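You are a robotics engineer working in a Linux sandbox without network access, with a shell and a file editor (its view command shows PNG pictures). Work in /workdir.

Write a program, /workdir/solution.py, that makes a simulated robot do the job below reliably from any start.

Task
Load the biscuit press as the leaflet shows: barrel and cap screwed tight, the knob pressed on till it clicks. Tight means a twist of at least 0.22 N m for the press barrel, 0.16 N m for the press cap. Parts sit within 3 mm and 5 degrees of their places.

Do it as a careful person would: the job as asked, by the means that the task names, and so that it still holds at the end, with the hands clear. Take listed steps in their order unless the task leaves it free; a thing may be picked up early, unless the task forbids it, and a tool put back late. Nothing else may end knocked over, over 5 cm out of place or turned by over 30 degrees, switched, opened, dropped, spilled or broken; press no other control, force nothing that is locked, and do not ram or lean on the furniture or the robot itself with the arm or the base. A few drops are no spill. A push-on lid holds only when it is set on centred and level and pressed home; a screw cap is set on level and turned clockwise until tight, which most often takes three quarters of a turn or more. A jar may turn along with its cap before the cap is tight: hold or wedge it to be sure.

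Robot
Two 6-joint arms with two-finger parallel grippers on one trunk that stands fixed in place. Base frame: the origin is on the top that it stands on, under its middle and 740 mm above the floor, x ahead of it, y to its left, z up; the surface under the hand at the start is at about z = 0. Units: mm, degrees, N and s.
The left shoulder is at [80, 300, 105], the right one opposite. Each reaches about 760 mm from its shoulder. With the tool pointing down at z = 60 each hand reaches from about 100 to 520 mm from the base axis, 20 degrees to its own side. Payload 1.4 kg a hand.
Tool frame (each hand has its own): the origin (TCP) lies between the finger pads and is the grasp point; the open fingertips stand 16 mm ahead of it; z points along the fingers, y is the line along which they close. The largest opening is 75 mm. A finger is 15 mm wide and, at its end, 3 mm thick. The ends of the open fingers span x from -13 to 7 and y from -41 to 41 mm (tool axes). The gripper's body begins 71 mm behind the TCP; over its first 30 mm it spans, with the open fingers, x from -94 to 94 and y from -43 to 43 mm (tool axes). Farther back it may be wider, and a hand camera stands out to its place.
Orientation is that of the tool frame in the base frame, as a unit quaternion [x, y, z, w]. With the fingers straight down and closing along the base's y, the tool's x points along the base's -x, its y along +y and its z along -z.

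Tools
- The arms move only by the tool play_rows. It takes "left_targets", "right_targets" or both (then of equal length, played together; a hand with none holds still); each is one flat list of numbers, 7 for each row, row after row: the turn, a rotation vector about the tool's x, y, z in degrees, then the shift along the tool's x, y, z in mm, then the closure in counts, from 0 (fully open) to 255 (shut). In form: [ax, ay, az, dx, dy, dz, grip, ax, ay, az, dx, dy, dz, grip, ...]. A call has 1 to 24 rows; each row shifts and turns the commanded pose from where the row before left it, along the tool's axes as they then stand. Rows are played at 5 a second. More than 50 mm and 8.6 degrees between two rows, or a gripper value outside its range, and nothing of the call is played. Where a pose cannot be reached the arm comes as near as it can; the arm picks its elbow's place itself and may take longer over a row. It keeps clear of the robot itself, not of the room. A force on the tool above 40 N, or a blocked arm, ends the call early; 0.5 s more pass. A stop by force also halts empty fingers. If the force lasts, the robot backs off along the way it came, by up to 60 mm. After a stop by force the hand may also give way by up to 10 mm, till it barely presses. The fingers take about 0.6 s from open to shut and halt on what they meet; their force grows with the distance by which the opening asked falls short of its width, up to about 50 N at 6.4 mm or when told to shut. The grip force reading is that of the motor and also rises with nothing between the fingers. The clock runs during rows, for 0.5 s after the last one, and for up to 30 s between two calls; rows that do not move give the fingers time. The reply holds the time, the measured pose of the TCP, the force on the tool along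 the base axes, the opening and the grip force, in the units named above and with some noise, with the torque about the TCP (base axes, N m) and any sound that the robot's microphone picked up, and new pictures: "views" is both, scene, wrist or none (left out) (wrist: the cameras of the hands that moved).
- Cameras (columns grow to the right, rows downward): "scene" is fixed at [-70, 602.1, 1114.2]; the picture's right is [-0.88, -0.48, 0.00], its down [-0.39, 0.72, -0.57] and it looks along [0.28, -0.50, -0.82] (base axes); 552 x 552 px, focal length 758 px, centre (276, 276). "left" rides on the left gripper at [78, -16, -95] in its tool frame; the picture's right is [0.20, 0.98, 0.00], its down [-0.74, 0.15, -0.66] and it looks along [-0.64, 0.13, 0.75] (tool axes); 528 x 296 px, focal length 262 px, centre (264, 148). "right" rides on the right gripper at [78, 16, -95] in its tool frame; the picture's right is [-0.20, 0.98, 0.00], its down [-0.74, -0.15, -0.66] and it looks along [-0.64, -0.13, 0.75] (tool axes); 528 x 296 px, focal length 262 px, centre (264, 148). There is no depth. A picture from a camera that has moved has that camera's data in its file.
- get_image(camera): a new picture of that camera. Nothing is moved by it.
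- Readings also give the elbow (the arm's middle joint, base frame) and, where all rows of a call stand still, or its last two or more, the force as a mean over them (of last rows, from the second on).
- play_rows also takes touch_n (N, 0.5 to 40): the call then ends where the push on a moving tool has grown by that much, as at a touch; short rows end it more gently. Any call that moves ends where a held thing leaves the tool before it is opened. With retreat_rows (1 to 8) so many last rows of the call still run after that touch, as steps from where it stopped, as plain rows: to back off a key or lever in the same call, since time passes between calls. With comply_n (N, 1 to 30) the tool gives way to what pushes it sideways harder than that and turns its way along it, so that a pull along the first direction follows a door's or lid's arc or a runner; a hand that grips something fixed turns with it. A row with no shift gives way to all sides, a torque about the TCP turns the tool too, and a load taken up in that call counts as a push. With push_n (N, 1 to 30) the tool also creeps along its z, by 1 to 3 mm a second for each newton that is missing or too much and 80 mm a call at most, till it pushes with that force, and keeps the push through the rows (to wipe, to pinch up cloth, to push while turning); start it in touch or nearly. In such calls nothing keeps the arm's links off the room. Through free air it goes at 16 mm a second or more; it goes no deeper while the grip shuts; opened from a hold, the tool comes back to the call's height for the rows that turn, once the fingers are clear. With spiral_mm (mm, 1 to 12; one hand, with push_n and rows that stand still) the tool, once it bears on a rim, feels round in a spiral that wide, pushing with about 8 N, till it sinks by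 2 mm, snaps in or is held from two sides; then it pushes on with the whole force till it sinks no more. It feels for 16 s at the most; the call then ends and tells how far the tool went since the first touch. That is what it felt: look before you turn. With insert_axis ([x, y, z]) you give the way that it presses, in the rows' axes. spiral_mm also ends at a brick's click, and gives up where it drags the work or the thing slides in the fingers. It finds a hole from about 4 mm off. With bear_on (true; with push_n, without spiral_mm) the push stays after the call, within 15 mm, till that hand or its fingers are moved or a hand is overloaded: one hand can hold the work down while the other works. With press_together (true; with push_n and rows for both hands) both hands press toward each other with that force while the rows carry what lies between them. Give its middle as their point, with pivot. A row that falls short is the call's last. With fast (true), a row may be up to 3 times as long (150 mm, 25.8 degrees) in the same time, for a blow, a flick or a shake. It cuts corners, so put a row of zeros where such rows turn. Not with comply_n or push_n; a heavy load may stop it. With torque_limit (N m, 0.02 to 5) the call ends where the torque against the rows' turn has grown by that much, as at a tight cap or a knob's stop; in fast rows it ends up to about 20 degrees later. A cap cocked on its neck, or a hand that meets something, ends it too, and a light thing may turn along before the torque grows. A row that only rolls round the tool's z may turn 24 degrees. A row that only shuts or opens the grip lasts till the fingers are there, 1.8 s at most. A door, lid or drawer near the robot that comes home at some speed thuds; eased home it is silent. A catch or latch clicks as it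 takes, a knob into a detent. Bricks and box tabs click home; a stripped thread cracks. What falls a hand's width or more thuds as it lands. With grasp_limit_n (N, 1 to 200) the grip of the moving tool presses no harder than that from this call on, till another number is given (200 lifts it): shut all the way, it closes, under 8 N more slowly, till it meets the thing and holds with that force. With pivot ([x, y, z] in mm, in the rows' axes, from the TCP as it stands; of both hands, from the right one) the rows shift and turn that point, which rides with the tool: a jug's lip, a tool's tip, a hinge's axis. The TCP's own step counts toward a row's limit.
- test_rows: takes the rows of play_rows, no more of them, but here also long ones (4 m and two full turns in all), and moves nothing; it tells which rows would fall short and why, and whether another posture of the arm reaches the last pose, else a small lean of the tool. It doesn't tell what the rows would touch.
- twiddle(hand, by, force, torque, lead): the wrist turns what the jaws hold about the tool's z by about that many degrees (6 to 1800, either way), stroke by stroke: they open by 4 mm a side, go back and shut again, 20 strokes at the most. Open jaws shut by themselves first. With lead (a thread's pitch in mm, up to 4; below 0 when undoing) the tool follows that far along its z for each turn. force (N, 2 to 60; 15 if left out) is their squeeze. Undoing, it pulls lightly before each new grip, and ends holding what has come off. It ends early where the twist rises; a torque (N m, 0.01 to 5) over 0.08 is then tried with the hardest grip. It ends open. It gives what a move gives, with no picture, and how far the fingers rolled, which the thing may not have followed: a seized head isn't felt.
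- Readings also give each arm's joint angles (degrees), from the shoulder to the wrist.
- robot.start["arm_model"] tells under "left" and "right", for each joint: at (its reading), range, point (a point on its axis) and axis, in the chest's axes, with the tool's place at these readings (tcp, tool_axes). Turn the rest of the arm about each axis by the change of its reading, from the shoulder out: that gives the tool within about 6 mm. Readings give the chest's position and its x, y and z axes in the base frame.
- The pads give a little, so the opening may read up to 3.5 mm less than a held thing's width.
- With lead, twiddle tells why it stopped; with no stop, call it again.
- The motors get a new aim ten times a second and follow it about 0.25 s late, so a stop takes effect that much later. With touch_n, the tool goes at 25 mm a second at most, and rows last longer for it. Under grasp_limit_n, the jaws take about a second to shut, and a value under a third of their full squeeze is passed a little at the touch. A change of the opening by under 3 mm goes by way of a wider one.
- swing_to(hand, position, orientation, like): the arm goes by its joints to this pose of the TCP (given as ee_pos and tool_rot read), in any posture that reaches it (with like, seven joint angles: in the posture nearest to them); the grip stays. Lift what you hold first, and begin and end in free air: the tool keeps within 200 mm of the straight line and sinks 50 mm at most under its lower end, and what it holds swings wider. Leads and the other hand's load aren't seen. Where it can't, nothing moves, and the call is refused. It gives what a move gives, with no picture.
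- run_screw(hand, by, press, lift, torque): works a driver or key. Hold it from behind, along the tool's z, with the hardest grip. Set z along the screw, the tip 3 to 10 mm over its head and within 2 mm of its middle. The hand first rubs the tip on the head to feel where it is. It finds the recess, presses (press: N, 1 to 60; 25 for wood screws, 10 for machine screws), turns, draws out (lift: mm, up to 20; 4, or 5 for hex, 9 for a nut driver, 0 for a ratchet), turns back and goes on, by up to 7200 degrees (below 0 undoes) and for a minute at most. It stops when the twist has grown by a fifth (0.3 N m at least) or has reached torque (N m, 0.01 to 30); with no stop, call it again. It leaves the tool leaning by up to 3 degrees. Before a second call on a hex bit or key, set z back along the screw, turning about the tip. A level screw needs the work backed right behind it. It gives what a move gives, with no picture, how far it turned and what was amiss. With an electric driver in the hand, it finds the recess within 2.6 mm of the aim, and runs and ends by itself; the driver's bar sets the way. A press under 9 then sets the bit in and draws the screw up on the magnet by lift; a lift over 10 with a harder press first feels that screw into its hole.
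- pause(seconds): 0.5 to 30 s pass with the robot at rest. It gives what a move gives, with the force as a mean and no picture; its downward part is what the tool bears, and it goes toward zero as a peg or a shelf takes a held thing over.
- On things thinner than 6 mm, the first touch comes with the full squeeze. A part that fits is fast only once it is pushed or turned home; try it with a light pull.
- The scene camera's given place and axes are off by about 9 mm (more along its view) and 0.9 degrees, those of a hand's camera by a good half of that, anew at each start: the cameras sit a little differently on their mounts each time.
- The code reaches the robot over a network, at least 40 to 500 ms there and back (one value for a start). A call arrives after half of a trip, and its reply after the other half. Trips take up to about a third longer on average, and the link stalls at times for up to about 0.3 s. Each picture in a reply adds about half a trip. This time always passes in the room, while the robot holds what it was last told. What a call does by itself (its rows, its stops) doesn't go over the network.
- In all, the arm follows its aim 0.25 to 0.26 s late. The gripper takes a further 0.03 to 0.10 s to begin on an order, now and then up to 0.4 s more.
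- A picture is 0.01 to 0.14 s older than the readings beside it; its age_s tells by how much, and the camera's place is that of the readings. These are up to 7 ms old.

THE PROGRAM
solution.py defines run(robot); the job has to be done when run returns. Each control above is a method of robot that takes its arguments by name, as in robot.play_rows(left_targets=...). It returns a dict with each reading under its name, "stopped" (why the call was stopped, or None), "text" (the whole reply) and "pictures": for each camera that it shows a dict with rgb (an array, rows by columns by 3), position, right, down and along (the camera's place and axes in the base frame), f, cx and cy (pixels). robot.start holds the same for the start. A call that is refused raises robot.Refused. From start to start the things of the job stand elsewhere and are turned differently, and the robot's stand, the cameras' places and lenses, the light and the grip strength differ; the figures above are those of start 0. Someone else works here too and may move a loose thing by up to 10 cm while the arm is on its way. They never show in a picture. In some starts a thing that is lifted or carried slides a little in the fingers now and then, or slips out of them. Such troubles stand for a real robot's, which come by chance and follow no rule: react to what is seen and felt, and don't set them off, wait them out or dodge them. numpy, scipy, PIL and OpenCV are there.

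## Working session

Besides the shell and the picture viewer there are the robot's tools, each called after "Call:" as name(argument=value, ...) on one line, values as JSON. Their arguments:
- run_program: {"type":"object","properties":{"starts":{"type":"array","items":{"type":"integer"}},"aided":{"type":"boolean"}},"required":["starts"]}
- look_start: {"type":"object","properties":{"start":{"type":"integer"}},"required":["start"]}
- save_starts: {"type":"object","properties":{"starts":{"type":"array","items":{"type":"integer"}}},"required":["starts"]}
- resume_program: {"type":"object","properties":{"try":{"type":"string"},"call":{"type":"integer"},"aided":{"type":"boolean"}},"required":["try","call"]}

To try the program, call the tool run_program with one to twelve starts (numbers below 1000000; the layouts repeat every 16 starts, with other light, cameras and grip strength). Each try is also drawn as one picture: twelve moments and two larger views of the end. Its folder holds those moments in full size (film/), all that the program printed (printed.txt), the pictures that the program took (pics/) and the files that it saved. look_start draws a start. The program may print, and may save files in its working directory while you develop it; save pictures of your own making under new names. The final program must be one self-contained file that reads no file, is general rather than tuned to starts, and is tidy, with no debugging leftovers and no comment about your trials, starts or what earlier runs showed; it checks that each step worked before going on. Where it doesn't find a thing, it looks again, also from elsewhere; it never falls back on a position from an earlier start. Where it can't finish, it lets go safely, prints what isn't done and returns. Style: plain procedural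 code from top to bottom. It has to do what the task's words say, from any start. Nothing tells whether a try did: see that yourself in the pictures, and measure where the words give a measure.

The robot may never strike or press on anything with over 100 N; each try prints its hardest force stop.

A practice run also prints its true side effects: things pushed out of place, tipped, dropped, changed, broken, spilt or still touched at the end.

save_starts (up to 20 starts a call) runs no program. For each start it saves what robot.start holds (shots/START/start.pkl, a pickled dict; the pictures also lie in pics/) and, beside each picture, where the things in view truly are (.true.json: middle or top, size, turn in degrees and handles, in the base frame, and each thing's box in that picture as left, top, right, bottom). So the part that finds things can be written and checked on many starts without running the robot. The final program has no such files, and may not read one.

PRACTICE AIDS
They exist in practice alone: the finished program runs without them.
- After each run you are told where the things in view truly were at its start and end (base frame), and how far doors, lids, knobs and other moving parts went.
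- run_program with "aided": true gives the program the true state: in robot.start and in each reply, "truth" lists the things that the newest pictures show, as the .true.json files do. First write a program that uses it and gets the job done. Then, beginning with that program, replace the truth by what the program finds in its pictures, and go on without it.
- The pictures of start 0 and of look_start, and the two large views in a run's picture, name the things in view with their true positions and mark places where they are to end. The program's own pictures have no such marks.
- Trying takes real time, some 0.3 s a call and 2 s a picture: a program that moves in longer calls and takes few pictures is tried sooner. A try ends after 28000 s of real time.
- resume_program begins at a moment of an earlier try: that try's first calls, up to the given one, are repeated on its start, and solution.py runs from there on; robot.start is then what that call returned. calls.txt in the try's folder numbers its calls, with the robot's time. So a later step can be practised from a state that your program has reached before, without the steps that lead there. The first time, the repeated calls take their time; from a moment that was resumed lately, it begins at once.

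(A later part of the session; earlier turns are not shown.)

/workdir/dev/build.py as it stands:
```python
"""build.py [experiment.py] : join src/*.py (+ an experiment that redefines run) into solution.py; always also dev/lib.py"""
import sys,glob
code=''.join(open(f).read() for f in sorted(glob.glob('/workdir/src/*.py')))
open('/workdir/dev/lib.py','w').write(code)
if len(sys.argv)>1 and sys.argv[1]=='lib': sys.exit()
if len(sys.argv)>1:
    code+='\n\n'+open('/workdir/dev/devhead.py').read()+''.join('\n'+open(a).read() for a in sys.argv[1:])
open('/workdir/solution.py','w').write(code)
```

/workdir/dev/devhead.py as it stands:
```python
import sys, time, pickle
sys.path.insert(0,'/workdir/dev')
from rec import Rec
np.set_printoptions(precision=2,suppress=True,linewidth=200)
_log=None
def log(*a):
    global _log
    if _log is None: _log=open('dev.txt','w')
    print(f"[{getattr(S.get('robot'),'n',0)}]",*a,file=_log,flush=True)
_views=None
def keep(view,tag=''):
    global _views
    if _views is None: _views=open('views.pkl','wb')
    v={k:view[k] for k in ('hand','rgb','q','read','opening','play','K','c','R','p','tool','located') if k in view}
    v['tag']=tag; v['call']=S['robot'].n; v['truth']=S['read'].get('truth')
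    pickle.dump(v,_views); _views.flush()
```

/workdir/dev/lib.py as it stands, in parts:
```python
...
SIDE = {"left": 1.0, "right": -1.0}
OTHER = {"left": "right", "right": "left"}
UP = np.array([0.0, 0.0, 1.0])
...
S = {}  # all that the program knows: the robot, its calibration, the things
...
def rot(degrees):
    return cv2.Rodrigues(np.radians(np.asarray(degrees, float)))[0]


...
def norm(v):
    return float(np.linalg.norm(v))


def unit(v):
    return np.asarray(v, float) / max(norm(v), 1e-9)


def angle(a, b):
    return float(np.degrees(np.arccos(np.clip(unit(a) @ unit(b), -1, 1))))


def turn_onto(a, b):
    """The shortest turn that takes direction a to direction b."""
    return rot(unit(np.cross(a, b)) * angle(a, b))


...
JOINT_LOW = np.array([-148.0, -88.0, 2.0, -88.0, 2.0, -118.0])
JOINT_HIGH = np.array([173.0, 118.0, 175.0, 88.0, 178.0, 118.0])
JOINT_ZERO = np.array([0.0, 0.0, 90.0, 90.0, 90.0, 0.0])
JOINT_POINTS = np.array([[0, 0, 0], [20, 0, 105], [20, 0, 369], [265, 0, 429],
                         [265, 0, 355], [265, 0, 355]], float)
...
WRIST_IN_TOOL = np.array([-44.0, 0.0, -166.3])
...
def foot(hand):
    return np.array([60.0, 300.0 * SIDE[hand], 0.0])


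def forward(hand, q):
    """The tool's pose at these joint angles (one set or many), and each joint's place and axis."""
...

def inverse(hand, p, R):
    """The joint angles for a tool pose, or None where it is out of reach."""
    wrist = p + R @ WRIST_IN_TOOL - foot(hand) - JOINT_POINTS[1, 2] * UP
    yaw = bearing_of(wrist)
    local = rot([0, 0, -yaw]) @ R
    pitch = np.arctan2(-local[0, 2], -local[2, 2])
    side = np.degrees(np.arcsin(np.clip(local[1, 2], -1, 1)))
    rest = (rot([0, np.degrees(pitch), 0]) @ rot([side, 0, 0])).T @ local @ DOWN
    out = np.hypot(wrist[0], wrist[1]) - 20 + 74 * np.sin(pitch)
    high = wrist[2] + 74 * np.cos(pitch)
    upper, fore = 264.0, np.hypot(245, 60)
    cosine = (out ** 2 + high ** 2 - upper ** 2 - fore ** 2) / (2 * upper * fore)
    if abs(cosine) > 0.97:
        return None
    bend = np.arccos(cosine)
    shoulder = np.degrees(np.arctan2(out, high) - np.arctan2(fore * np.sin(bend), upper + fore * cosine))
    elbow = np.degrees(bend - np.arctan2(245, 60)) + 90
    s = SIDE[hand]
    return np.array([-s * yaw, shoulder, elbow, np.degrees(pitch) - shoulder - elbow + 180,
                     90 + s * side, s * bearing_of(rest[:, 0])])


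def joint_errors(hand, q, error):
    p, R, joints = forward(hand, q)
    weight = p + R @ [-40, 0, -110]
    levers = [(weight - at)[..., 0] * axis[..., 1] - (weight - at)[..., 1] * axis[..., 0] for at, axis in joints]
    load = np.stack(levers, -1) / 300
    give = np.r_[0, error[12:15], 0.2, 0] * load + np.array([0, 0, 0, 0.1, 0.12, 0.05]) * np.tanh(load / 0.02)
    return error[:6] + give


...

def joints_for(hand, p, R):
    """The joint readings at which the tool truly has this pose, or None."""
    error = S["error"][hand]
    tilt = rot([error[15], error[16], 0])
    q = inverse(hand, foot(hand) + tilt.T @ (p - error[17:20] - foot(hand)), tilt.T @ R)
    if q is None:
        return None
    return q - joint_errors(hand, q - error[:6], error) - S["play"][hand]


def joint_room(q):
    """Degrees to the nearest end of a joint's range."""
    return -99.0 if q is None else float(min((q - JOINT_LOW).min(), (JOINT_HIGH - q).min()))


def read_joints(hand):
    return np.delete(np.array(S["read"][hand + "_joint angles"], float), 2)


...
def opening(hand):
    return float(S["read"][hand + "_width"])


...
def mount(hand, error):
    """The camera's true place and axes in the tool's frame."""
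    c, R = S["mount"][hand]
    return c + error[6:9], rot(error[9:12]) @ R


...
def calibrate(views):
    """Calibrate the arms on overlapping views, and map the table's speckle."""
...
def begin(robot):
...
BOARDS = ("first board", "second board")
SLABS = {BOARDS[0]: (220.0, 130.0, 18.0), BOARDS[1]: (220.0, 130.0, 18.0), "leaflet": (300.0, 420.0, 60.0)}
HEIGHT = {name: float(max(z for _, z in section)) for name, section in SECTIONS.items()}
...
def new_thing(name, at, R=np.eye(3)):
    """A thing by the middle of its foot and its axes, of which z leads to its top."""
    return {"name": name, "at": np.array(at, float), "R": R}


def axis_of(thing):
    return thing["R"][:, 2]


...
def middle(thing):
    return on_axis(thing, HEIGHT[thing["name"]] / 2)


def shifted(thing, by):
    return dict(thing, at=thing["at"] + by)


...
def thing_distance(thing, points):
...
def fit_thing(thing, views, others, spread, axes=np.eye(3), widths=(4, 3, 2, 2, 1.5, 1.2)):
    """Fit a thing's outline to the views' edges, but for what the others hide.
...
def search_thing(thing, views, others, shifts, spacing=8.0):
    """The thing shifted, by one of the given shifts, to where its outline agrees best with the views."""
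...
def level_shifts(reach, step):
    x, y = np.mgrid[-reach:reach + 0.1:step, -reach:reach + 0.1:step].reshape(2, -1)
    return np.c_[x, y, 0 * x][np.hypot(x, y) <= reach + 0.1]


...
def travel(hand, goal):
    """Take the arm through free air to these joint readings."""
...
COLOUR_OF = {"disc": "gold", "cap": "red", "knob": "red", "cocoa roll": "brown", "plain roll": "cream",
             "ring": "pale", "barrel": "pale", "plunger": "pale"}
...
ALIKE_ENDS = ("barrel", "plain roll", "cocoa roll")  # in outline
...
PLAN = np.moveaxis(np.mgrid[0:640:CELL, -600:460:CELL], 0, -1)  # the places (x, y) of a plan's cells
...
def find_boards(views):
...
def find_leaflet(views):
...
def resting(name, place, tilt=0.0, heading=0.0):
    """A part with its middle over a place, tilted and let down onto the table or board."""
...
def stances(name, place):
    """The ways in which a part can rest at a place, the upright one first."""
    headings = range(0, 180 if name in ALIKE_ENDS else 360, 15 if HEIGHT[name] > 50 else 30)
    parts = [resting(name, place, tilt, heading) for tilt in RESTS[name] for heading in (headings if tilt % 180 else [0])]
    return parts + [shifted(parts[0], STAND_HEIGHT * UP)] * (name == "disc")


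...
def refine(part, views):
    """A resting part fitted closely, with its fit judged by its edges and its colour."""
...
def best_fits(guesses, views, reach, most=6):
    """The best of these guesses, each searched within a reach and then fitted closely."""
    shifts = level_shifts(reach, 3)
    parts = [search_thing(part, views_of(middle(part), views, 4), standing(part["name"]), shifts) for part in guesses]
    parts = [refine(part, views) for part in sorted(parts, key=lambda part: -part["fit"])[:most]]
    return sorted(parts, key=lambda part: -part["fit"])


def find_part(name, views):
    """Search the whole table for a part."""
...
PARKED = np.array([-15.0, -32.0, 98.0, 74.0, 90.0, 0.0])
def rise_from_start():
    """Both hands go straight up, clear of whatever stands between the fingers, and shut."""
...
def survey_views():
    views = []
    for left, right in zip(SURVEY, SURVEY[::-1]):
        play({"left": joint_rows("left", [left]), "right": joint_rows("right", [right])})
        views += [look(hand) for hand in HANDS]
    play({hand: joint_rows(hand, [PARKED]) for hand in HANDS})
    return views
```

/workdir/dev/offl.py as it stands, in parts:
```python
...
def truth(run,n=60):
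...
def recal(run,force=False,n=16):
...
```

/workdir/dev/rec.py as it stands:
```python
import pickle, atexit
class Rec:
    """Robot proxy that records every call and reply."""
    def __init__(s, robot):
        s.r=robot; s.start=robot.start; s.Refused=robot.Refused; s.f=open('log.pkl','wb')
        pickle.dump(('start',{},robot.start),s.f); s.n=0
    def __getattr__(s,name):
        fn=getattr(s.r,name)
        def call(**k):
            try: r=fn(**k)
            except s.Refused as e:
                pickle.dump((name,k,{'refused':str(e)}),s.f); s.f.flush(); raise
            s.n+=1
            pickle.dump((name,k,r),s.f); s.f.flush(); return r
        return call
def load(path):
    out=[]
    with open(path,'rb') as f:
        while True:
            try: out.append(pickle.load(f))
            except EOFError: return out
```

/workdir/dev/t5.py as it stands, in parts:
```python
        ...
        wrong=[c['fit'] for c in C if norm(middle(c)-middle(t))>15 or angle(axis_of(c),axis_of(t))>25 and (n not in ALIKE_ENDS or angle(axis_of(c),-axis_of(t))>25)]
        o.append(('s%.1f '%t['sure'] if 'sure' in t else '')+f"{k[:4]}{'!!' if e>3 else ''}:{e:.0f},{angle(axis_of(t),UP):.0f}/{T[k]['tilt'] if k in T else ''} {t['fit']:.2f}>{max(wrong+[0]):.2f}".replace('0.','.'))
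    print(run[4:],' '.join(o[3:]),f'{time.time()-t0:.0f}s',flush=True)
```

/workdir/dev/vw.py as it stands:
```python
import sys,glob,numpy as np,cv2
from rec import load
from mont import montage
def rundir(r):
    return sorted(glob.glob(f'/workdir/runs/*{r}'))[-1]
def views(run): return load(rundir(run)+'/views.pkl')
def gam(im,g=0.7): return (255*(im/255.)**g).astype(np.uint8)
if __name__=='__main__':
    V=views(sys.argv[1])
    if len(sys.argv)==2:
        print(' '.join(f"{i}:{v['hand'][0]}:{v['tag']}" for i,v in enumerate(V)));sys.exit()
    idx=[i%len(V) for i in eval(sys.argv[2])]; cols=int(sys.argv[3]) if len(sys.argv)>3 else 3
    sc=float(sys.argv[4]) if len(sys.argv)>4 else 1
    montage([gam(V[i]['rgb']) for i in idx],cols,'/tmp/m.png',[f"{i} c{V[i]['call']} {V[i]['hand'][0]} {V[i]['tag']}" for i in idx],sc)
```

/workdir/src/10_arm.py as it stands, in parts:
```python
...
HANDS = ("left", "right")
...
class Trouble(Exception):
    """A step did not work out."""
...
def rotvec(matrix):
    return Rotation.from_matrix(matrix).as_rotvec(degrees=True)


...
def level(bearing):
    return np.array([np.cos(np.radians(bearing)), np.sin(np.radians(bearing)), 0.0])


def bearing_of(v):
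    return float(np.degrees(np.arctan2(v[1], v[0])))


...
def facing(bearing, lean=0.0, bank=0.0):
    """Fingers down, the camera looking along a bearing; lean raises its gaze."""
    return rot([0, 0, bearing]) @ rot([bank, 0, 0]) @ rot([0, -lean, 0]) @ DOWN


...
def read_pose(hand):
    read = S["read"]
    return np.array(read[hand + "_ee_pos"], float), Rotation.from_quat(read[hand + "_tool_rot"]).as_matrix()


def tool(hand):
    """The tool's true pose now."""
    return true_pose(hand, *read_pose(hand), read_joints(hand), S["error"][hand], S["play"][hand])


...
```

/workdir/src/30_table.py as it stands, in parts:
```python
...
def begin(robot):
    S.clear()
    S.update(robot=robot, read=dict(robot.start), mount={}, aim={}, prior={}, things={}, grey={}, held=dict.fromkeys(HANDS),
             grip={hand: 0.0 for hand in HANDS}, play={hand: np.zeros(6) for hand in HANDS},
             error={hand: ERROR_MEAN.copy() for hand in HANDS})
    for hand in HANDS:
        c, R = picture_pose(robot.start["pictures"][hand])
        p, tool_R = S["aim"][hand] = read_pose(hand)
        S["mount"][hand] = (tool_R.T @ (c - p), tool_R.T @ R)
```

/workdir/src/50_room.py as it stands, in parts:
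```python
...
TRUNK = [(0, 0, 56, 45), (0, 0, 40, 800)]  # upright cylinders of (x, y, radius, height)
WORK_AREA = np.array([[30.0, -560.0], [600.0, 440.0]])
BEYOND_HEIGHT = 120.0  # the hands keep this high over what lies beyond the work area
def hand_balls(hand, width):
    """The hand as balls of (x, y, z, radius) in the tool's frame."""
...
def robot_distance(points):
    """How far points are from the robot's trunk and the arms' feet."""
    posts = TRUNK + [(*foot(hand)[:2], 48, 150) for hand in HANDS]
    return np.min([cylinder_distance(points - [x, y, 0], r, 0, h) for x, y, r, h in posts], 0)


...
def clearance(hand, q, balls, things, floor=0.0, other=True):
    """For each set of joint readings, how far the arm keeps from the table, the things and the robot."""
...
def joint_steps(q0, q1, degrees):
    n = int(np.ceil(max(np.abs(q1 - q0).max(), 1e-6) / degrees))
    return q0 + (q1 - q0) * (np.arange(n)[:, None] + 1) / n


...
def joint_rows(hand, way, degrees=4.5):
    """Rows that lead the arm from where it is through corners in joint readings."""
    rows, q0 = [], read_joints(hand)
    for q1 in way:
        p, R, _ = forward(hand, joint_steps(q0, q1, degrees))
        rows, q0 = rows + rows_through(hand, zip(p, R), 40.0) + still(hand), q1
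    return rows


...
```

```bash
cd /workdir/dev; python3 build.py lib; cat > t9.py <<'E'
from offl import *
import sys
NEW=['009_start32']+[f'010_start{k}' for k in (33,34,35,36,37,38,39,40,41,42,46,47)]
for run in NEW[int(sys.argv[1])::2]:
    V=recal(run,n=18);T=truth(run);t0=time.time()
    find_boards(V);find_leaflet(V);o=[];R={}
    for n in COLOUR_OF:
        C=find_part(n,V)
        if C: S['things'][n]=C[0];R[n]=C
    ks=[n for n in R if n.split()[0] in T]
    A=np.array([T[k.split()[0]]['centre'][:2] for k in ks])@[1,1j];B=np.array([middle(R[k][0])[:2] for k in ks])@[1,1j]
    ok=abs(A-B)<25
    a,b=np.linalg.lstsq(np.c_[A,np.ones(len(A))][ok],B[ok],rcond=None)[0]
    for n in COLOUR_OF:
        k=n.split()[0]
        if n not in R: o.append(k+':none');continue
        C=R[n];t=C[0];e=abs(middle(t)[:2]@[1,1j]-(np.array(T[k]['centre'][:2])@[1,1j]*a+b)) if k in T else -1
        wrong=[c['fit'] for c in C if norm(middle(c)-middle(t))>15 or angle(axis_of(c),axis_of(t))>25 and (n not in ALIKE_ENDS or angle(axis_of(c),-axis_of(t))>25)]
        o.append(('s%.1f '%t['sure'] if 'sure' in t else '')+f"{k[:4]}{'!!' if e>3 else ''}:{e:.0f},{angle(axis_of(t),UP):.0f}/{T[k]['tilt'] if k in T else ''} {t['fit']:.2f}>{max(wrong+[0]):.2f}".replace('0.','.'))
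    print(run[4:],len([n for n in SLABS if n in S['things']]),' '.join(o),f'{time.time()-t0:.0f}s',flush=True)
    pickle.dump(S['things'],open(f'cache/{run}_things.pkl','wb'))
E
export OMP_NUM_THREADS=1; (python3 t9.py 0 > /tmp/t9_0.txt 2>&1 &) ; python3 t9.py 1 > /tmp/t9_1.txt 2>&1; sleep 45; cat /tmp/t9_0.txt /tmp/t9_1.txt
```

```text
start32 3 disc:0,0/0 .68>.00 cap:1,28/29 .66>.49 knob:0,0/0 .66>.50 coco:0,0/0 .53>.22 plai:0,0/0 .73>.29 ring:0,0/0 .67>.42 s2.9 barr:1,1/0 .49>.28 plun:1,0/0 .53>.17 32s
start34 3 disc:0,0/0 .68>.00 cap:0,0/0 .73>.56 knob:0,0/0 .68>.47 coco:0,0/0 .55>.19 plai:1,90/90 .58>.45 ring:0,0/0 .64>.33 s3.4 barr:0,0/0 .41>.19 plun:0,0/0 .54>.07 28s
start36 3 disc:0,0/0 .39>.00 cap:1,1/0 .74>.59 knob:0,0/0 .66>.39 coco:0,1/0 .60>.25 plai:0,90/90 .44>.28 ring:0,0/0 .65>.30 s2.6 barr:0,0/0 .46>.25 plun:0,0/0 .57>.13 22s
start38 3 disc:0,0/0 .66>.00 cap:0,0/0 .80>.64 knob:1,0/180 .59>.58 coco:1,0/0 .57>.21 plai:0,0/0 .72>.29 ring:0,0/0 .65>.24 s2.5 barr:0,0/0 .52>.19 plun:0,0/0 .62>.09 21s
start40 3 disc:0,0/0 .63>.00 cap:1,26/28 .76>.62 knob:2,0/61 .63>.60 coco:1,1/0 .63>.27 plai:0,0/0 .52>.16 ring:1,0/0 .65>.30 s3.9 barr:1,90/90 .30>.27 plun:1,0/0 .51>.23 26s
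start42 3 disc:1,0/0 .65>.00 cap:0,0/0 .67>.53 knob:1,0/0 .63>.62 coco:0,0/0 .58>.22 plai:1,0/0 .68>.32 ring:1,0/0 .64>.37 s4.7 barr:1,90/90 .44>.30 plun:0,0/0 .59>.26 25s
start47 3 disc:0,0/0 .70>.00 cap:0,0/0 .82>.67 knob:1,180/180 .70>.63 coco:0,1/0 .65>.24 plai:1,0/0 .72>.31 ring:0,0/0 .63>.28 s3.2 barr:1,0/0 .34>.29 plun:1,0/0 .59>.12 24s
start33 3 disc:0,0/0 .53>.00 cap:1,0/0 .78>.65 knob:0,0/0 .53>.41 coco:0,0/0 .59>.23 plai:0,0/0 .72>.33 ring:0,0/0 .61>.40 s2.7 barr:0,1/0 .46>.21 plun:0,0/0 .59>.18 31s
start35 3 disc:0,0/0 .49>.00 cap:0,0/0 .83>.64 knob:0,0/0 .70>.55 coco:0,0/0 .62>.23 plai:0,1/0 .69>.26 ring:1,0/0 .62>.44 s5.0 barr:0,0/0 .39>.22 plun:0,0/0 .52>.14 26s
start37 3 disc:1,0/0 .68>.00 cap:0,29/28 .67>.49 knob:1,0/0 .65>.44 coco:1,90/90 .44>.27 plai:0,0/0 .57>.27 ring:0,0/0 .65>.54 s3.9 barr:0,0/0 .36>.29 plun:0,0/0 .53>.13 24s
start39 3 disc:1,0/0 .66>.00 cap:0,0/0 .78>.66 knob:0,0/0 .68>.58 coco:0,0/0 .59>.30 plai:1,90/90 .50>.29 ring:0,0/0 .64>.23 s2.8 barr:0,90/90 .44>.26 plun:0,0/0 .57>.27 25s
start41 3 disc:1,0/0 .69>.00 cap:0,20/22 .72>.58 knob!!:3,60/58 .46>.45 coco:1,0/0 .61>.29 plai:1,0/0 .64>.29 ring:1,0/0 .68>.43 s3.4 barr:0,0/0 .48>.25 plun:0,0/0 .59>.16 25s
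start46 3 disc:0,0/0 .68>.00 cap:0,25/26 .62>.42 knob:0,180/180 .61>.59 coco:0,0/0 .61>.20 plai!!:187,90/0 .15>.09 ring:0,0/0 .66>.27 s1.5 barr:1,1/0 .56>.24 plun:0,0/0 .52>.15 24s
```

View /workdir/start0/pics/000_scene.png

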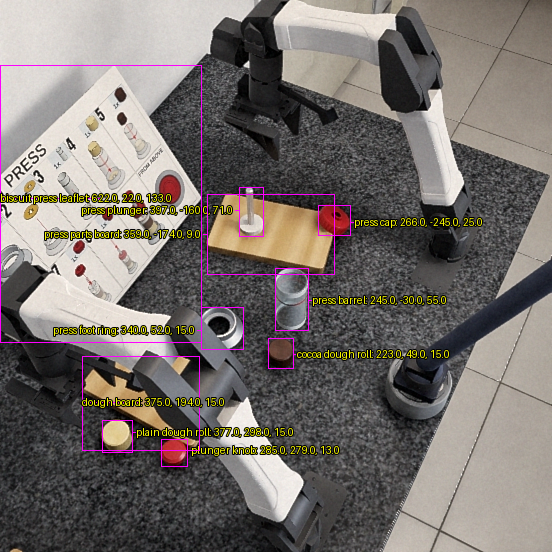

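```bash
cd /workdir; python3 - <<'E'
import re
s=open('src/10_arm.py').read()
a=s.index('def inverse(');b=s.index('def joint_errors(')
s=s[:a]+'''def inverse(hand, p, R):
    """The joint angles for one tool pose or many; nan where it is out of reach."""
    x, y, z = np.moveaxis(p + R @ WRIST_IN_TOOL - foot(hand) - JOINT_POINTS[1, 2] * UP, -1, 0)
    yaw = np.arctan2(y, x)
    ahead = np.cos(yaw)[..., None] * R[..., 0, :] + np.sin(yaw)[..., None] * R[..., 1, :]
    aside = np.cos(yaw)[..., None] * R[..., 1, :] - np.sin(yaw)[..., None] * R[..., 0, :]
    pitch, side = np.arctan2(-ahead[..., 2], -R[..., 2, 2]), np.arcsin(np.clip(aside[..., 2], -1, 1))
    roll = np.arctan2(-aside[..., 0], aside[..., 1]) if False else np.arctan2(
        -np.cos(side) * aside[..., 0] - np.sin(side) * (np.sin(pitch) * ahead[..., 0] + np.cos(pitch) * R[..., 2, 0]),
        np.sin(pitch) * R[..., 2, 0] - np.cos(pitch) * ahead[..., 0])
    out, high = np.hypot(x, y) - 20 + 74 * np.sin(pitch), z + 74 * np.cos(pitch)
    upper, fore = 264.0, np.hypot(245, 60)
    cosine = (out ** 2 + high ** 2 - upper ** 2 - fore ** 2) / (2 * upper * fore)
    bend = np.arccos(np.where(np.abs(cosine) < 0.97, cosine, np.nan))
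    shoulder = np.arctan2(out, high) - np.arctan2(fore * np.sin(bend), upper + fore * cosine)
    elbow, s = bend - np.arctan2(245, 60), SIDE[hand]
    return JOINT_ZERO + np.degrees(np.stack([-s * yaw, shoulder, elbow, pitch - shoulder - elbow, s * side, s * roll], -1))


'''+s[b:]
a=s.index('def joints_for(');b=s.index('def read_joints(')
s=s[:a]+'''def joints_for(hand, p, R):
    """The joint readings at which the tool truly has a pose (or many)."""
    error = S["error"][hand]
    tilt = rot([error[15], error[16], 0])
    q = inverse(hand, foot(hand) + (p - error[17:20] - foot(hand)) @ tilt, tilt.T @ R)
    return q - joint_errors(hand, q - error[:6], error) - S["play"][hand]


def joint_room(q):
    """Degrees to the nearest end of a joint's range."""
    return np.nan_to_num(np.minimum(q - JOINT_LOW, JOINT_HIGH - q).min(-1), nan=-99.0)


'''+s[b:]
open('src/10_arm.py','w').write(s)
E
cd dev; cp lib.py /tmp/oldlib.py; python3 build.py lib; cat > /tmp/t.py <<'E'
import sys; sys.path[:0]=['/tmp','/workdir/dev']
import lib,oldlib,numpy as np
rng=np.random.default_rng(0)
for hand in lib.HANDS:
    q=rng.uniform(lib.JOINT_LOW+3,lib.JOINT_HIGH-3,(2000,6));p,R,_=lib.forward(hand,q)
    q2=lib.inverse(hand,p,R);old=[oldlib.inverse(hand,a,b) for a,b in zip(p,R)]
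    print(max(abs(o-n).max() for o,n in zip(old,q2) if o is not None), (abs(q2-q).max(1)<1e-6).mean())
    yaw=np.radians(-lib.SIDE[hand]*q[:,0]);aside=np.cos(yaw)[:,None]*R[:,1]-np.sin(yaw)[:,None]*R[:,0]
    print(abs(lib.SIDE[hand]*np.degrees(np.arctan2(-aside[:,0],aside[:,1]))-q[:,5]).max(),abs(lib.SIDE[hand]*np.degrees(np.arctan2(aside[:,0],aside[:,1]))-q[:,5]).max())
E
python3 /tmp/t.py
```

```text
1.7053025658242404e-13 0.6885
8.526512829121202e-14 229.86168255081546
3.126388037344441e-13 0.6865
1.4921397450962104e-13 229.86829799491431
```

```bash
cd /workdir; python3 - <<'E'
s=open('src/10_arm.py').read()
a=s.index('    roll = np.arctan2(-aside');b=s.index('    out, high')
s=s[:a]+'    roll = np.arctan2(-aside[..., 0], aside[..., 1])\n'+s[b:]
open('src/10_arm.py','w').write(s)
s=open('src/30_table.py').read()
s=s.replace('mount={}, aim={}, prior={}, things={}, grey={}, held=dict.fromkeys(HANDS),\n             grip=','mount={}, prior={}, things={}, grey={}, press=[],\n             held=dict.fromkeys(HANDS), grip=')
s=s.replace('p, tool_R = S["aim"][hand] = read_pose(hand)','p, tool_R = read_pose(hand)')
open('src/30_table.py','w').write(s)
s=open('src/50_room.py').read()
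s=s.replace('[600.0, 440.0]','[600.0, 395.0]')
s=s.replace('''    rows, q0 = [], read_joints(hand)
    for q1 in way:
        p, R, _ = forward(hand, joint_steps(q0, q1, degrees))
        rows, q0 = rows + rows_through(hand, zip(p, R), 40.0) + still(hand), q1
    return rows
''','''    poses, q0 = [], read_joints(hand)
    for q1 in way:
        poses += zip(*forward(hand, np.r_[joint_steps(q0, q1, degrees), [q1]])[:2])
        q0 = q1
    return rows_through(hand, poses, 40.0)
''')
open('src/50_room.py','w').write(s)
E
cat > src/20_move.py <<'E'


# ------------------------------------------------------------------ motion

def call(name, **arguments):
    reply = getattr(S["robot"], name)(**arguments)
    S["read"].update({k: v for k, v in reply.items() if k != "pictures"})
    return reply


def counts(width):
    return float(np.clip(255 * (1 - width / 75), 0, 255))


def rows_through(hand, poses, step):
    """Rows that lead the tool through these poses (as read), in even steps."""
    rows, (p0, R0) = [], read_pose(hand)
    for p1, R1 in poses:
        turn = rotvec(R0.T @ R1)
        n = int(max(1, np.ceil(norm(turn) / 8), np.ceil(norm(p1 - p0) / step)))
        for i in range(n):
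            shift = (R0 @ rot(turn * i / n)).T @ (p1 - p0) / n
            rows.append([*(turn / n), *shift, S["grip"][hand]])
        p0, R0 = p1, R1
    return rows


def still(hand, n=1):
    return [[0.0] * 6 + [S["grip"][hand]]] * n


def play(rows, **options):
    """Play rows for one hand or both; the reply of the last call."""
    n = max(len(r) for r in rows.values())
    rows = {hand: r + still(hand, n - len(r)) for hand, r in rows.items()}
    for i in range(0, n, 24):
        targets = {hand + "_targets": [float(x) for row in r[i:i + 24] for x in row] for hand, r in rows.items()}
        reply = call("play_rows", **targets, **options)
        if reply["stopped"]:
            break
    return reply


def as_read(hand, p, R):
    q = joints_for(hand, p, R)
    if joint_room(q) < -3:
        raise Trouble("a pose is out of the %s arm's reach" % hand)
    return forward(hand, q)[:2]


def move(hand, p, R, step=20.0, **options):
    """Move the tool in a straight line to a true pose."""
    return play({hand: rows_through(hand, [as_read(hand, p, R)], step)}, **options)


def settle(hand, p, R, within=0.6, tries=4):
    """Take out what the soft joints leave short of a pose in free air."""
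    for _ in range(tries):
        p0, R0 = tool(hand)
        if norm(p - p0) < within and norm(rotvec(R0.T @ R)) < within:
            return
        move(hand, p, R)


def set_jaws(hand, width, **options):
    S["grip"][hand] = counts(width)
    return play({hand: still(hand)}, **options)
E
cat > src/65_plan.py <<'E'


# --------------------------------------------------------- planning a grasp

ORDER = ("ring", "disc", "barrel", "plain roll", "cocoa roll", "plunger", "cap", "knob")
# How a part is gripped: its width there, heights on its axis, how far ahead of the TCP they lie, and the force.
GRIPS = {
    "ring": (60, (23,), 8, 30),
    "disc": (50, (1,), 12, 12),
    "barrel": (52, (95, 80), 4, 30),
    "plain roll": (42, (23,), 8, 12),
    "cocoa roll": (42, (23,), 8, 12),
    "plunger": (12, (90, 78), 6, 30),
    "cap": (60, (12,), 8, 30),
    "knob": (38, (17,), 8, 30),
}
# Heights of a part's foot over the table: where it enters the press, where it is let go, and its place.
SEATS = {
    "disc": (34, 34, 16),
    "barrel": (30, 22, 18),
    "plain roll": (128, 119, 18),
    "cocoa roll": (128, 119, 48),
    "plunger": (128, 78, 78),
    "cap": (183, 116, 112),
    "knob": (183, 169, 169),
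}
HOVER = 14.0  # over the entry, for a last look
BACK = 45.0  # from a grasp, along the fingers
LEANS = range(-140, 141, 10)
SPINS = np.array([rot([0, 0, bearing]) for bearing in range(0, 360, 15)])


def jaw_gap(name):
    return min(GRIPS[name][0] + 22.0, 75.0)


def with_axis(part, axis):
    """The part turned about its middle to this axis, with its y level."""
    R = rot([0, 0, bearing_of(axis)]) @ rot([0, angle(axis, UP), 0])
    return dict(part, R=R, at=middle(part) - HEIGHT[part["name"]] / 2 * R[:, 2])


def placed(part, p, R):
    """A part given in a tool's frame, with the tool at this pose."""
    return dict(part, at=p + R @ part["at"], R=R @ part["R"])


def in_tool(part, p, R):
    return placed(part, -R.T @ p, R.T)


def grasps(name):
    """The ways to hold a part, each as the part in the tool's frame."""
    _, heights, depth, _ = GRIPS[name]
    turns = [facing(0, lean).T for lean in LEANS]
    return [new_thing(name, depth * UP - height * R[:, 2], R) for height in heights for R in turns]


def tool_poses(held, part):
    """The tool's poses, all round the part's axis, at which the held part lies where the given one does."""
    R = with_axis(part, axis_of(part))["R"] @ SPINS @ with_axis(held, axis_of(held))["R"].T
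    return part["at"] - R @ held["at"], R


def pose_costs(hand, held, part, lifts, things):
    """What it costs to take up or set down a held part here, for each of tool_poses.

    The hand passes the given lifts with the part and backs off without it.
    """
    name, (p, R) = part["name"], tool_poses(held, part)
    places = [p, p - BACK * R[:, :, 2]] + [p + lift * UP for lift in lifts]
    q = joints_for(hand, np.array(places), np.array([R] * len(places)))
    room, gap = joint_room(q).min(0), np.full(len(p), -99.0)
    fit = (room > 5) & (np.abs(R[:, 2, 1]) < 0.3)
    if fit.any():
        balls = hand_balls(hand, jaw_gap(name))
        gaps = clearance(hand, q[:, fit].reshape(-1, 6), balls, things, other=False).reshape(len(places), -1)
        gap[fit] = np.minimum(gaps.min(0), (thing_distance(held, balls[:, :3]) - balls[:, 3]).min())
    lean = np.degrees(np.arccos(np.clip(-R[:, 2, 2], -1, 1)))
    cost = (lean / 35) ** 2 + np.maximum(20 - room, 0) / 8 + np.maximum(8 - gap, 0) / 3 + 10 * np.abs(R[:, 2, 1])
    cost += 2 * np.maximum(R[:, 2, 0], 0) + (np.nan_to_num(q[0, :, 5]) / 110) ** 2
    return np.where(gap > 1.2, cost, np.inf)


def seat(name, stage=1):
    """A part at the press: entering, let go, or in its place."""
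    return new_thing(name, [*S["things"]["ring"]["at"][:2], SEATS[name][stage]])


def rises(goal):
    """How far over its goal a part hovers."""
    name = goal["name"]
    entry = SEATS[name][0] - goal["at"][2] if goal.get("in press") else 10
    return [entry / 2, entry + HOVER + 6]


def best_move(part, goals, hands=HANDS):
    """The cheapest way to take a part to one of the goals in one grasp: (cost, hand, held, spin, goal), or None."""
    name, best = part["name"], (np.inf,)
    things = standing(name)
    ends = [part] + [with_axis(part, -axis_of(part))] * (name.endswith("roll") and 45 < angle(axis_of(part), UP))
    for hand in hands:
        for held in grasps(name):
            takes = [pose_costs(hand, held, end, [35], things) for end in ends]
            end, spin = np.unravel_index(np.argmin(takes), np.shape(takes))
            for goal in goals if takes[end][spin] < best[0] else ():
                cost = takes[end][spin] + pose_costs(hand, held, goal, rises(goal), things).min() + goal.get("cost", 0)
                if cost < best[0]:
                    p, R = tool_poses(held, ends[end])
                    best = (cost, hand, p[spin], R[spin], ends[end], goal)
    return dict(zip(("cost", "hand", "p", "R", "part", "goal"), best)) if best[0] < np.inf else None


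def free_spots(name, most):
    """Places on the bare table, well within an arm's reach and far from everything; the best first."""
    places = PLAN[25:100:2, 75:225:2].reshape(-1, 2)
    gaps = [thing_distance(thing, np.c_[places, np.full(len(places), z)]) + 30 * (thing["name"] in BOARDS)
            for thing in standing(name) for z in (10, 150)]
    room = np.min(gaps + [robot_distance(np.c_[places, np.full(len(places), 10)]) - 30], 0)
    near, far = np.sort([np.linalg.norm(places - foot(hand)[:2], axis=1) for hand in HANDS], 0)
    cost = np.maximum(125 - room, 0) ** 2 / 900 + np.maximum(np.abs(near - 275) - 15, 0) / 15 + np.maximum(far - 385, 0) / 30
    spots = []
    for k in np.argsort(cost):
        if len(spots) < most and room[k] > 75 and all(norm(places[k] - spot) > 45 for spot, _ in spots):
            spots.append((places[k], cost[k]))
    return spots
E
cd dev; python3 build.py lib; cat > t10.py <<'E'
from offl import *
import sys
NEW=['009_start32']+[f'010_start{k}' for k in (33,34,35,36,37,38,39,40,41,42,46,47)]
def d(m):
    if m is None: return 'NONE'
    h=in_tool(m['part'],m['p'],m['R'])
    return f"{m['hand'][0]}{m['cost']:.1f}@{np.degrees(np.arctan2(-axis_of(h)[0],-axis_of(h)[2])):.0f}"
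for run in NEW[int(sys.argv[1])::2]:
    V=recal(run,n=18);S['things']=pickle.load(open(f'cache/{run}_things.pkl','rb'));t0=time.time();o=[]
    sp=free_spots('ring',3);m=best_move(S['things']['ring'],[dict(resting('ring',p),cost=c) for p,c in sp])
    o.append(f"ring {d(m)} {m['goal']['at'][:2]} c{m['goal']['cost']:.1f}");S['things']['ring']=m['goal']
    for n in ORDER[1:]:
        m=best_move(S['things'][n],[dict(seat(n),**{'in press':True})]);o.append(f"{n[:4]}/{angle(axis_of(S['things'][n]),UP):.0f} {d(m)}");S['things'][n]=seat(n,2)
    print(run[4:],' | '.join(o),f'{time.time()-t0:.0f}s',flush=True)
E
export OMP_NUM_THREADS=1; (python3 t10.py 0 > /tmp/a0.txt 2>&1 &) ; python3 t10.py 1 > /tmp/a1.txt 2>&1; sleep 8; cat /tmp/a0.txt /tmp/a1.txt
```

```text
start32 ring l5.1@10 [156. -68.] c3.2 | disc/0 l0.9@10 | barr/1 r0.7@20 | plai/0 l1.9@20 | coco/0 l1.5@20 | plun/0 r2.2@30 | cap/28 r4.6@20 | knob/0 l4.3@30 4s
start34 ring l1.0@0 [204.  52.] c0.0 | disc/0 l0.5@0 | barr/0 r0.7@20 | plai/90 l6.2@70 | coco/0 l4.2@-10 | plun/0 l1.5@30 | cap/0 l7.6@-20 | knob/0 l2.0@30 4s
start36 ring l2.7@10 [172.  68.] c0.9 | disc/0 l0.5@-0 | barr/0 r0.7@20 | plai/90 l7.1@-50 | coco/1 r1.6@20 | plun/0 l1.5@30 | cap/1 NONE | knob/0 r1.9@30 4s
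start38 ring l2.1@-0 [180.  36.] c1.1 | disc/0 l0.4@0 | barr/0 r0.7@20 | plai/0 r3.6@30 | coco/0 l1.3@20 | plun/0 l1.5@30 | cap/0 r3.8@30 | knob/0 l2.3@30 4s
start40 ring r1.1@0 [204. -52.] c0.0 | disc/0 l1.0@10 | barr/90 NONE | plai/0 r1.4@20 | coco/1 r1.4@20 | plun/0 r1.7@30 | cap/26 r4.1@20 | knob/0 l2.3@30 3s
start42 ring l2.9@10 [172. -52.] c1.1 | disc/0 l0.9@10 | barr/90 r5.1@50 | plai/0 l1.7@20 | coco/0 r1.4@20 | plun/0 r1.7@30 | cap/0 NONE | knob/0 l2.7@30 3s
start47 ring l4.6@0 [252.  36.] c3.5 | disc/0 l0.5@0 | barr/0 r0.7@20 | plai/0 l3.9@-10 | coco/1 r3.9@40 | plun/0 l1.5@30 | cap/0 l5.0@30 | knob/180 NONE 4s
start33 ring r4.3@0 [156. -76.] c3.2 | disc/0 l1.0@10 | barr/1 r0.7@20 | plai/0 l1.2@20 | coco/0 l1.3@20 | plun/0 r2.0@30 | cap/0 l3.5@30 | knob/0 l2.1@30 3s
start35 ring l3.3@0 [244.  76.] c2.3 | disc/0 l0.5@-0 | barr/0 r0.7@20 | plai/1 l1.0@20 | coco/0 r5.0@50 | plun/0 l1.5@30 | cap/0 l3.6@30 | knob/0 l2.7@20 3s
start37 ring l2.3@0 [180.  44.] c0.7 | disc/0 l0.8@10 | barr/0 r0.7@20 | plai/0 l1.6@20 | coco/90 r7.3@-50 | plun/0 r1.8@30 | cap/29 r2.1@30 | knob/0 r2.5@30 3s
start39 ring l1.3@0 [196.  44.] c0.1 | disc/0 l0.5@0 | barr/90 l7.5@-60 | plai/90 l6.8@-50 | coco/0 l1.0@20 | plun/0 r1.5@30 | cap/0 r3.9@30 | knob/0 l2.0@30 2s
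start41 ring l4.0@-0 [156. -60.] c2.4 | disc/0 l0.9@10 | barr/0 l0.7@20 | plai/0 l1.1@20 | coco/0 r1.8@20 | plun/0 l1.5@30 | cap/20 r3.0@30 | knob/60 l5.5@-40 3s
start46 ring l6.3@10 [212. -12.] c4.4 | disc/0 l0.9@10 | barr/1 r0.7@20 | plai/90 l7.4@-60 | coco/0 l1.5@20 | plun/0 l1.7@30 | cap/25 l3.9@40 | knob/180 NONE 3s
```

```bash
cd /workdir; cat > src/70_look.py <<'E'


# ------------------------------------------------------------- close looks

GAZES = np.array([facing(bearing, lean) for bearing in range(0, 360, 15) for lean in (-15, 0, 15, 30)] * 3)
RANGES = np.repeat([180.0, 230.0, 290.0], len(GAZES) // 3)


def viewpoints(hand, place, name, earlier):
    """Joint readings from which a hand's camera sees a place, and what each costs."""
    mount_c, mount_R = mount(hand, S["error"][hand])
    gaze = GAZES @ mount_R[:, 2]
    q = joints_for(hand, place - RANGES[:, None] * gaze - GAZES @ mount_c, GAZES)
    cost = RANGES / 60 + ((np.degrees(np.arccos(-gaze[:, 2])) - 45) / 20) ** 2
    cost += np.nan_to_num(np.linalg.norm(q - read_joints(hand), axis=1)) / 100
    for view in earlier:
        cost += 8 * np.maximum(gaze @ unit(place - view["c"]) - 0.6, 0) / 0.4
    line = place - gaze[:, None] * np.arange(25, 180, 10)[:, None]
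    for thing in standing(name, *BOARDS, *S["press"] * (name in S["press"])):
        cost += np.clip(20 - thing_distance(thing, line).min(1), 0, 20) / 4
    fit = joint_room(q) > 8
    if fit.any():
        fit[fit] = clearance(hand, q[fit], hand_balls(hand, 75), standing(), other=False) > 25
    return q[fit], cost[fit]


def look_at(place, name, hands, earlier=()):
    """A picture of a place from close by, from another side than the earlier ones."""
    options = [(cost + 3 * hands.index(hand), hand, q) for hand in hands
               for q, cost in zip(*viewpoints(hand, place, name, earlier))]
    if not options:
        raise Trouble("no camera gets near the %s" % name)
    _, hand, q = min(options, key=lambda option: option[0])
    park(OTHER[hand])
    S["grip"][hand] = counts(75)
    travel(hand, q)
    return look(hand)


def park(hand):
    if norm(read_joints(hand) - PARKED) > 10:
        travel(hand, PARKED)


def see_again(part, views, reach=6):
    """A resting part fitted to new views near where it was."""
    return refine(search_thing(part, views, standing(part["name"]), level_shifts(reach, 1.5)), views)


def see_held(hand, view):
    """Measure how the held part lies between the fingers."""
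    part, R = placed(S["held"][hand], view["p"], view["tool"]), view["tool"]
    part = fit_thing(part, [view], [], [3, 0.3, 3, 0.5, 6, 0.5], R, (3, 2, 2, 1.5, 1.2))
    S["held"][hand] = in_tool(part, view["p"], R)
    view["held"] = [part]
    return part["fit"]


def see_press(views, reach=6):
    """Measure where the press stands, by its ring."""
    ring = S["things"]["ring"]
    others = standing(*S["press"])
    found = search_thing(ring, views, others, level_shifts(reach, 1.5))
    found = fit_thing(found, views, others, [4, 4, 0.1, 0.1, 0.1, 0.1], widths=(3, 2, 1.5, 1.2))
    for name in S["press"]:
        S["things"][name] = shifted(S["things"][name], (found["at"] - ring["at"]) * [1, 1, 0])
    return found["fit"]
E
cat > dev/e5.py <<'E'
_look=look
def look(hand):
    v=_look(hand);keep(v);S['nv']=S.get('nv',-1)+1;v['i']=S['nv'];return v
def state(hand,tag,r=None):
    p,R=tool(hand);rd=S['read']
    log(tag,'p',p,'F',np.array(rd[hand+'_wrist_force']),'T',np.array(rd[hand+'_ft_torque']),'w',opening(hand),'g',rd[hand+'_gripper_force'],(r or {}).get('stopped') or '',rd.get('sound') or '', [l for l in (r or {}).get('text','').split('\n') if not l.startswith(('left_','right_','chest','time_s')) and l.strip()][:3] if r else '')
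def desc(t): return f"{t['name']} {t['at']} ax {axis_of(t)} fit {t.get('fit',0):.2f}"
def take(m):
    hand,part,p,R=m['hand'],m['part'],m['p'],m['R'];name=part['name']
    park(OTHER[hand]);S['grip'][hand]=counts(jaw_gap(name))
    travel(hand,joints_for(hand,p-BACK*R[:,2],R))
    for back in (18,0):
        v=look(hand);f=see_again(part,[v]);log('take view',v['i'],'loc',v['located'],desc(f),'d',middle(f)-middle(part))
        p=p+middle(f)-middle(part);part=f
        r=move(hand,p-back*R[:,2],R,10);log(' err',tool(hand)[0]-p+back*R[:,2],rotvec(tool(hand)[1]@R.T))
    settle(hand,p,R,0.8,2)
    v=look(hand);f=see_again(part,[v]);log('grasp view',v['i'],'loc',v['located'],desc(f),'d',middle(f)-middle(part),'err',tool(hand)[0]-p)
    r=set_jaws(hand,0,grasp_limit_n=GRIPS[name][3]);state(hand,'closed',r)
    h=in_tool(f,*tool(hand));h=shifted(h,-middle(h)*[0,1,0]);S['held'][hand]=h;log('held',desc(h))
    r=move(hand,p+35*UP,R,12);state(hand,'lifted',r)
    v=look(hand);see_held(hand,v);log('lift view',v['i'],desc(S['held'][hand]))
def aim(hand,goal,R0,lift=0):
    h=S['held'][hand];R=turn_onto(R0@axis_of(h),axis_of(goal))@R0
    return goal['at']+lift*UP-R@h['at'],R
def bring(hand,goal):
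    name=goal['name'];c=pose_costs(hand,S['held'][hand],goal,rises(goal),standing(name));k=np.argmin(c);log('place cost',c[k])
    R=tool_poses(S['held'][hand],goal)[1][k];top=rises(goal)[-1]
    travel(hand,joints_for(hand,*aim(hand,goal,R,top)))
    for lift in (top-6,top-14):
        v=look(hand);see_held(hand,v);log('hover view',v['i'],'loc',v['located'],desc(S['held'][hand]))
        if goal.get('in press'):
            a=S['things']['ring']['at'].copy();f=see_press([v]);log('  press fit',round(f,2),'d',S['things']['ring']['at']-a);goal=dict(goal,at=seat(name)['at'])
        p,R=aim(hand,goal,R,lift);move(hand,p,R,8);log(' err',tool(hand)[0]-p,rotvec(tool(hand)[1]@R.T))
    settle(hand,p,R,0.5,3);log(' settled',tool(hand)[0]-p,rotvec(tool(hand)[1]@R.T))
    v=look(hand);see_held(hand,v);log('entry view',v['i'],desc(v['held'][0]),'goal',goal['at'])
    return goal,R,lift
def lower(hand,goal,R,lift,end,step=5):
    for l in np.r_[np.arange(lift-step,end,-step),end]:
        p,R=aim(hand,goal,R,l);r=move(hand,p,R,5);state(hand,f' low {l:.0f} foot {placed(S["held"][hand],*tool(hand))["at"]-goal["at"]*[1,1,0]}',r)
        if r['stopped'] or tool(hand)[0][2]-p[2]>3.5: break
def release(hand):
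    name=S['held'][hand]['name'];p,R=tool(hand);S['things'][name]=placed(S['held'][hand],p,R)
    r=set_jaws(hand,jaw_gap(name));state(hand,'opened',r);S['held'][hand]=None
    v=look(hand);log('release view',v['i'])
    r=move(hand,p-BACK*R[:,2],R,12);state(hand,'backed',r)
    v=look(hand);log('after view',v['i'],'press fit',S['press'] and see_press([v]),S['things']['ring']['at'])
def fetch(name,goals):
    part=S['things'][name];m=best_move(part,goals())
    v=look_at(middle(part),name,(m['hand'],OTHER[m['hand']]));C=best_fits(stances(name,middle(part)),[v],12)
    if C[0]['fit']<0.3: log('not there',desc(C[0]));C=find_part(name,[v])
    S['things'][name]=C[0];log('inspect view',v['i'],'loc',v['located'],desc(C[0]),'d',middle(C[0])-middle(part))
    m=best_move(C[0],goals());log('plan',m['hand'],m['cost'],m['goal']['at']);take(m);return m['hand'],m['goal']
def mount_part(name,end=0):
    hand,goal=fetch(name,lambda:[dict(seat(name),**{'in press':True})])
    goal,R,lift=bring(hand,goal);lower(hand,goal,R,lift,end);release(hand);S['press'].append(name);S['things'][name]=seat(name,2)
def save(tag):
    pickle.dump({k:v for k,v in S.items() if k not in('robot',)},open(f'S_{tag}.pkl','wb'));log('SAVED',tag)
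def start(robot):
    begin(Rec(robot));rise_from_start();V=survey_views();calibrate(V);find_boards(V);find_leaflet(V)
    for n in COLOUR_OF: S['things'][n]=find_part(n,V)[0];log(desc(S['things'][n]))
def resume(robot,path):
    S.clear();S.update(pickle.load(open(path,'rb')));S['robot']=Rec(robot);S['read'].update({k:v for k,v in robot.start.items() if k!='pictures'});S['nv']=-1
E
cat > dev/e5a.py <<'E'
def run(robot):
    start(robot);save('survey')
    hand,goal=fetch('ring',lambda:[dict(resting('ring',p),cost=c) for p,c in free_spots('ring',3)])
    goal,R,lift=bring(hand,goal);lower(hand,goal,R,lift,-6,4);S['press']=['ring'];release(hand);S['things']['ring']=resting('ring',S['things']['ring']['at']);save('ring')
    mount_part('disc');save('disc')
    mount_part('barrel',-10);save('barrel')
E
cd dev; python3 build.py e5.py e5a.py
```

```text
(no output)
```

Call:
run_program(starts=[33], aided=true)

```text
start 33: the program ran to its end; ended at 180 s after 120 calls; force stops 0; side effects: none; picture: runs/011_start33/film.png
truly, at the start (base frame, mm): press foot ring middle [221.0, -108.0, 15.0], turned 98.0 degrees; star disc middle [231.0, 102.0, 31.0], turned -91.0 degrees; plain dough roll middle [224.0, 4.0, 15.0], turned -71.0 degrees; cocoa dough roll middle [288.0, 207.0, 15.0], turned -81.0 degrees; press plunger middle [366.0, -337.0, 53.0], turned -108.0 degrees; press barrel middle [316.0, -129.0, 55.0], turned -5.0 degrees; press cap middle [373.0, -27.0, 12.0], turned 8.0 degrees; plunger knob middle [396.0, -130.0, 13.0], turned 65.0 degrees; press parts board middle [305.0, -240.0, 9.0], turned -90.0 degrees; apple juice pipette middle [330.0, 430.0, 37.0], turned -90.0 degrees; grape juice pipette middle [286.0, 429.0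, 37.0], turned -90.0 degrees; pipette rack middle [265.0, 430.0, 15.0], turned -90.0 degrees; grape juice pipette middle [242.0, 431.0, 37.0], turned -90.0 degrees; dough board middle [299.0, 101.0, 15.0], turned -91.0 degrees; apple juice pipette middle [198.0, 429.0, 37.0], turned -90.0 degrees; biscuit press leaflet middle [563.0, -44.0, 133.0], turned -90.0 degrees
truly, at the end (base frame, mm): press foot ring middle [133.0, -117.0, 15.0], turned 104.0 degrees; star disc middle [162.0, -58.0, 1.0], turned -121.0 degrees; plain dough roll middle [224.0, 4.0, 15.0], turned -71.0 degrees; cocoa dough roll middle [288.0, 207.0, 15.0], turned -81.0 degrees; press plunger middle [366.0, -337.0, 53.0], turned -108.0 degrees; press barrel middle [165.0, -52.0, 57.0], turned 30.0 degrees; press cap middle [373.0, -27.0, 12.0], turned 8.0 degrees; plunger knob middle [396.0, -130.0, 13.0], turned 65.0 degrees; grape juice pipette middle [242.0, 431.0, 37.0], turned -90.0 degrees; grape juice pipette middle [286.0, 429.0, 37.0], turned -90.0 degrees; apple juice pipette middle [198.0, 429.0, 37.0], turned -90.0 degrees; apple juice pipette middle [330.0, 430.0, 37.0], turned -90.0 degrees; dough board middle [299.0, 101.0, 15.0], turned -91.0 degrees; press parts board middle [305.0, -240.0, 9.0], turned -90.0 degrees; pipette rack middle [265.0, 430.0, 15.0], turned -90.0 degrees; four cup tin middle [265.0, 575.0, 14.0], turned -90.0 degrees
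```

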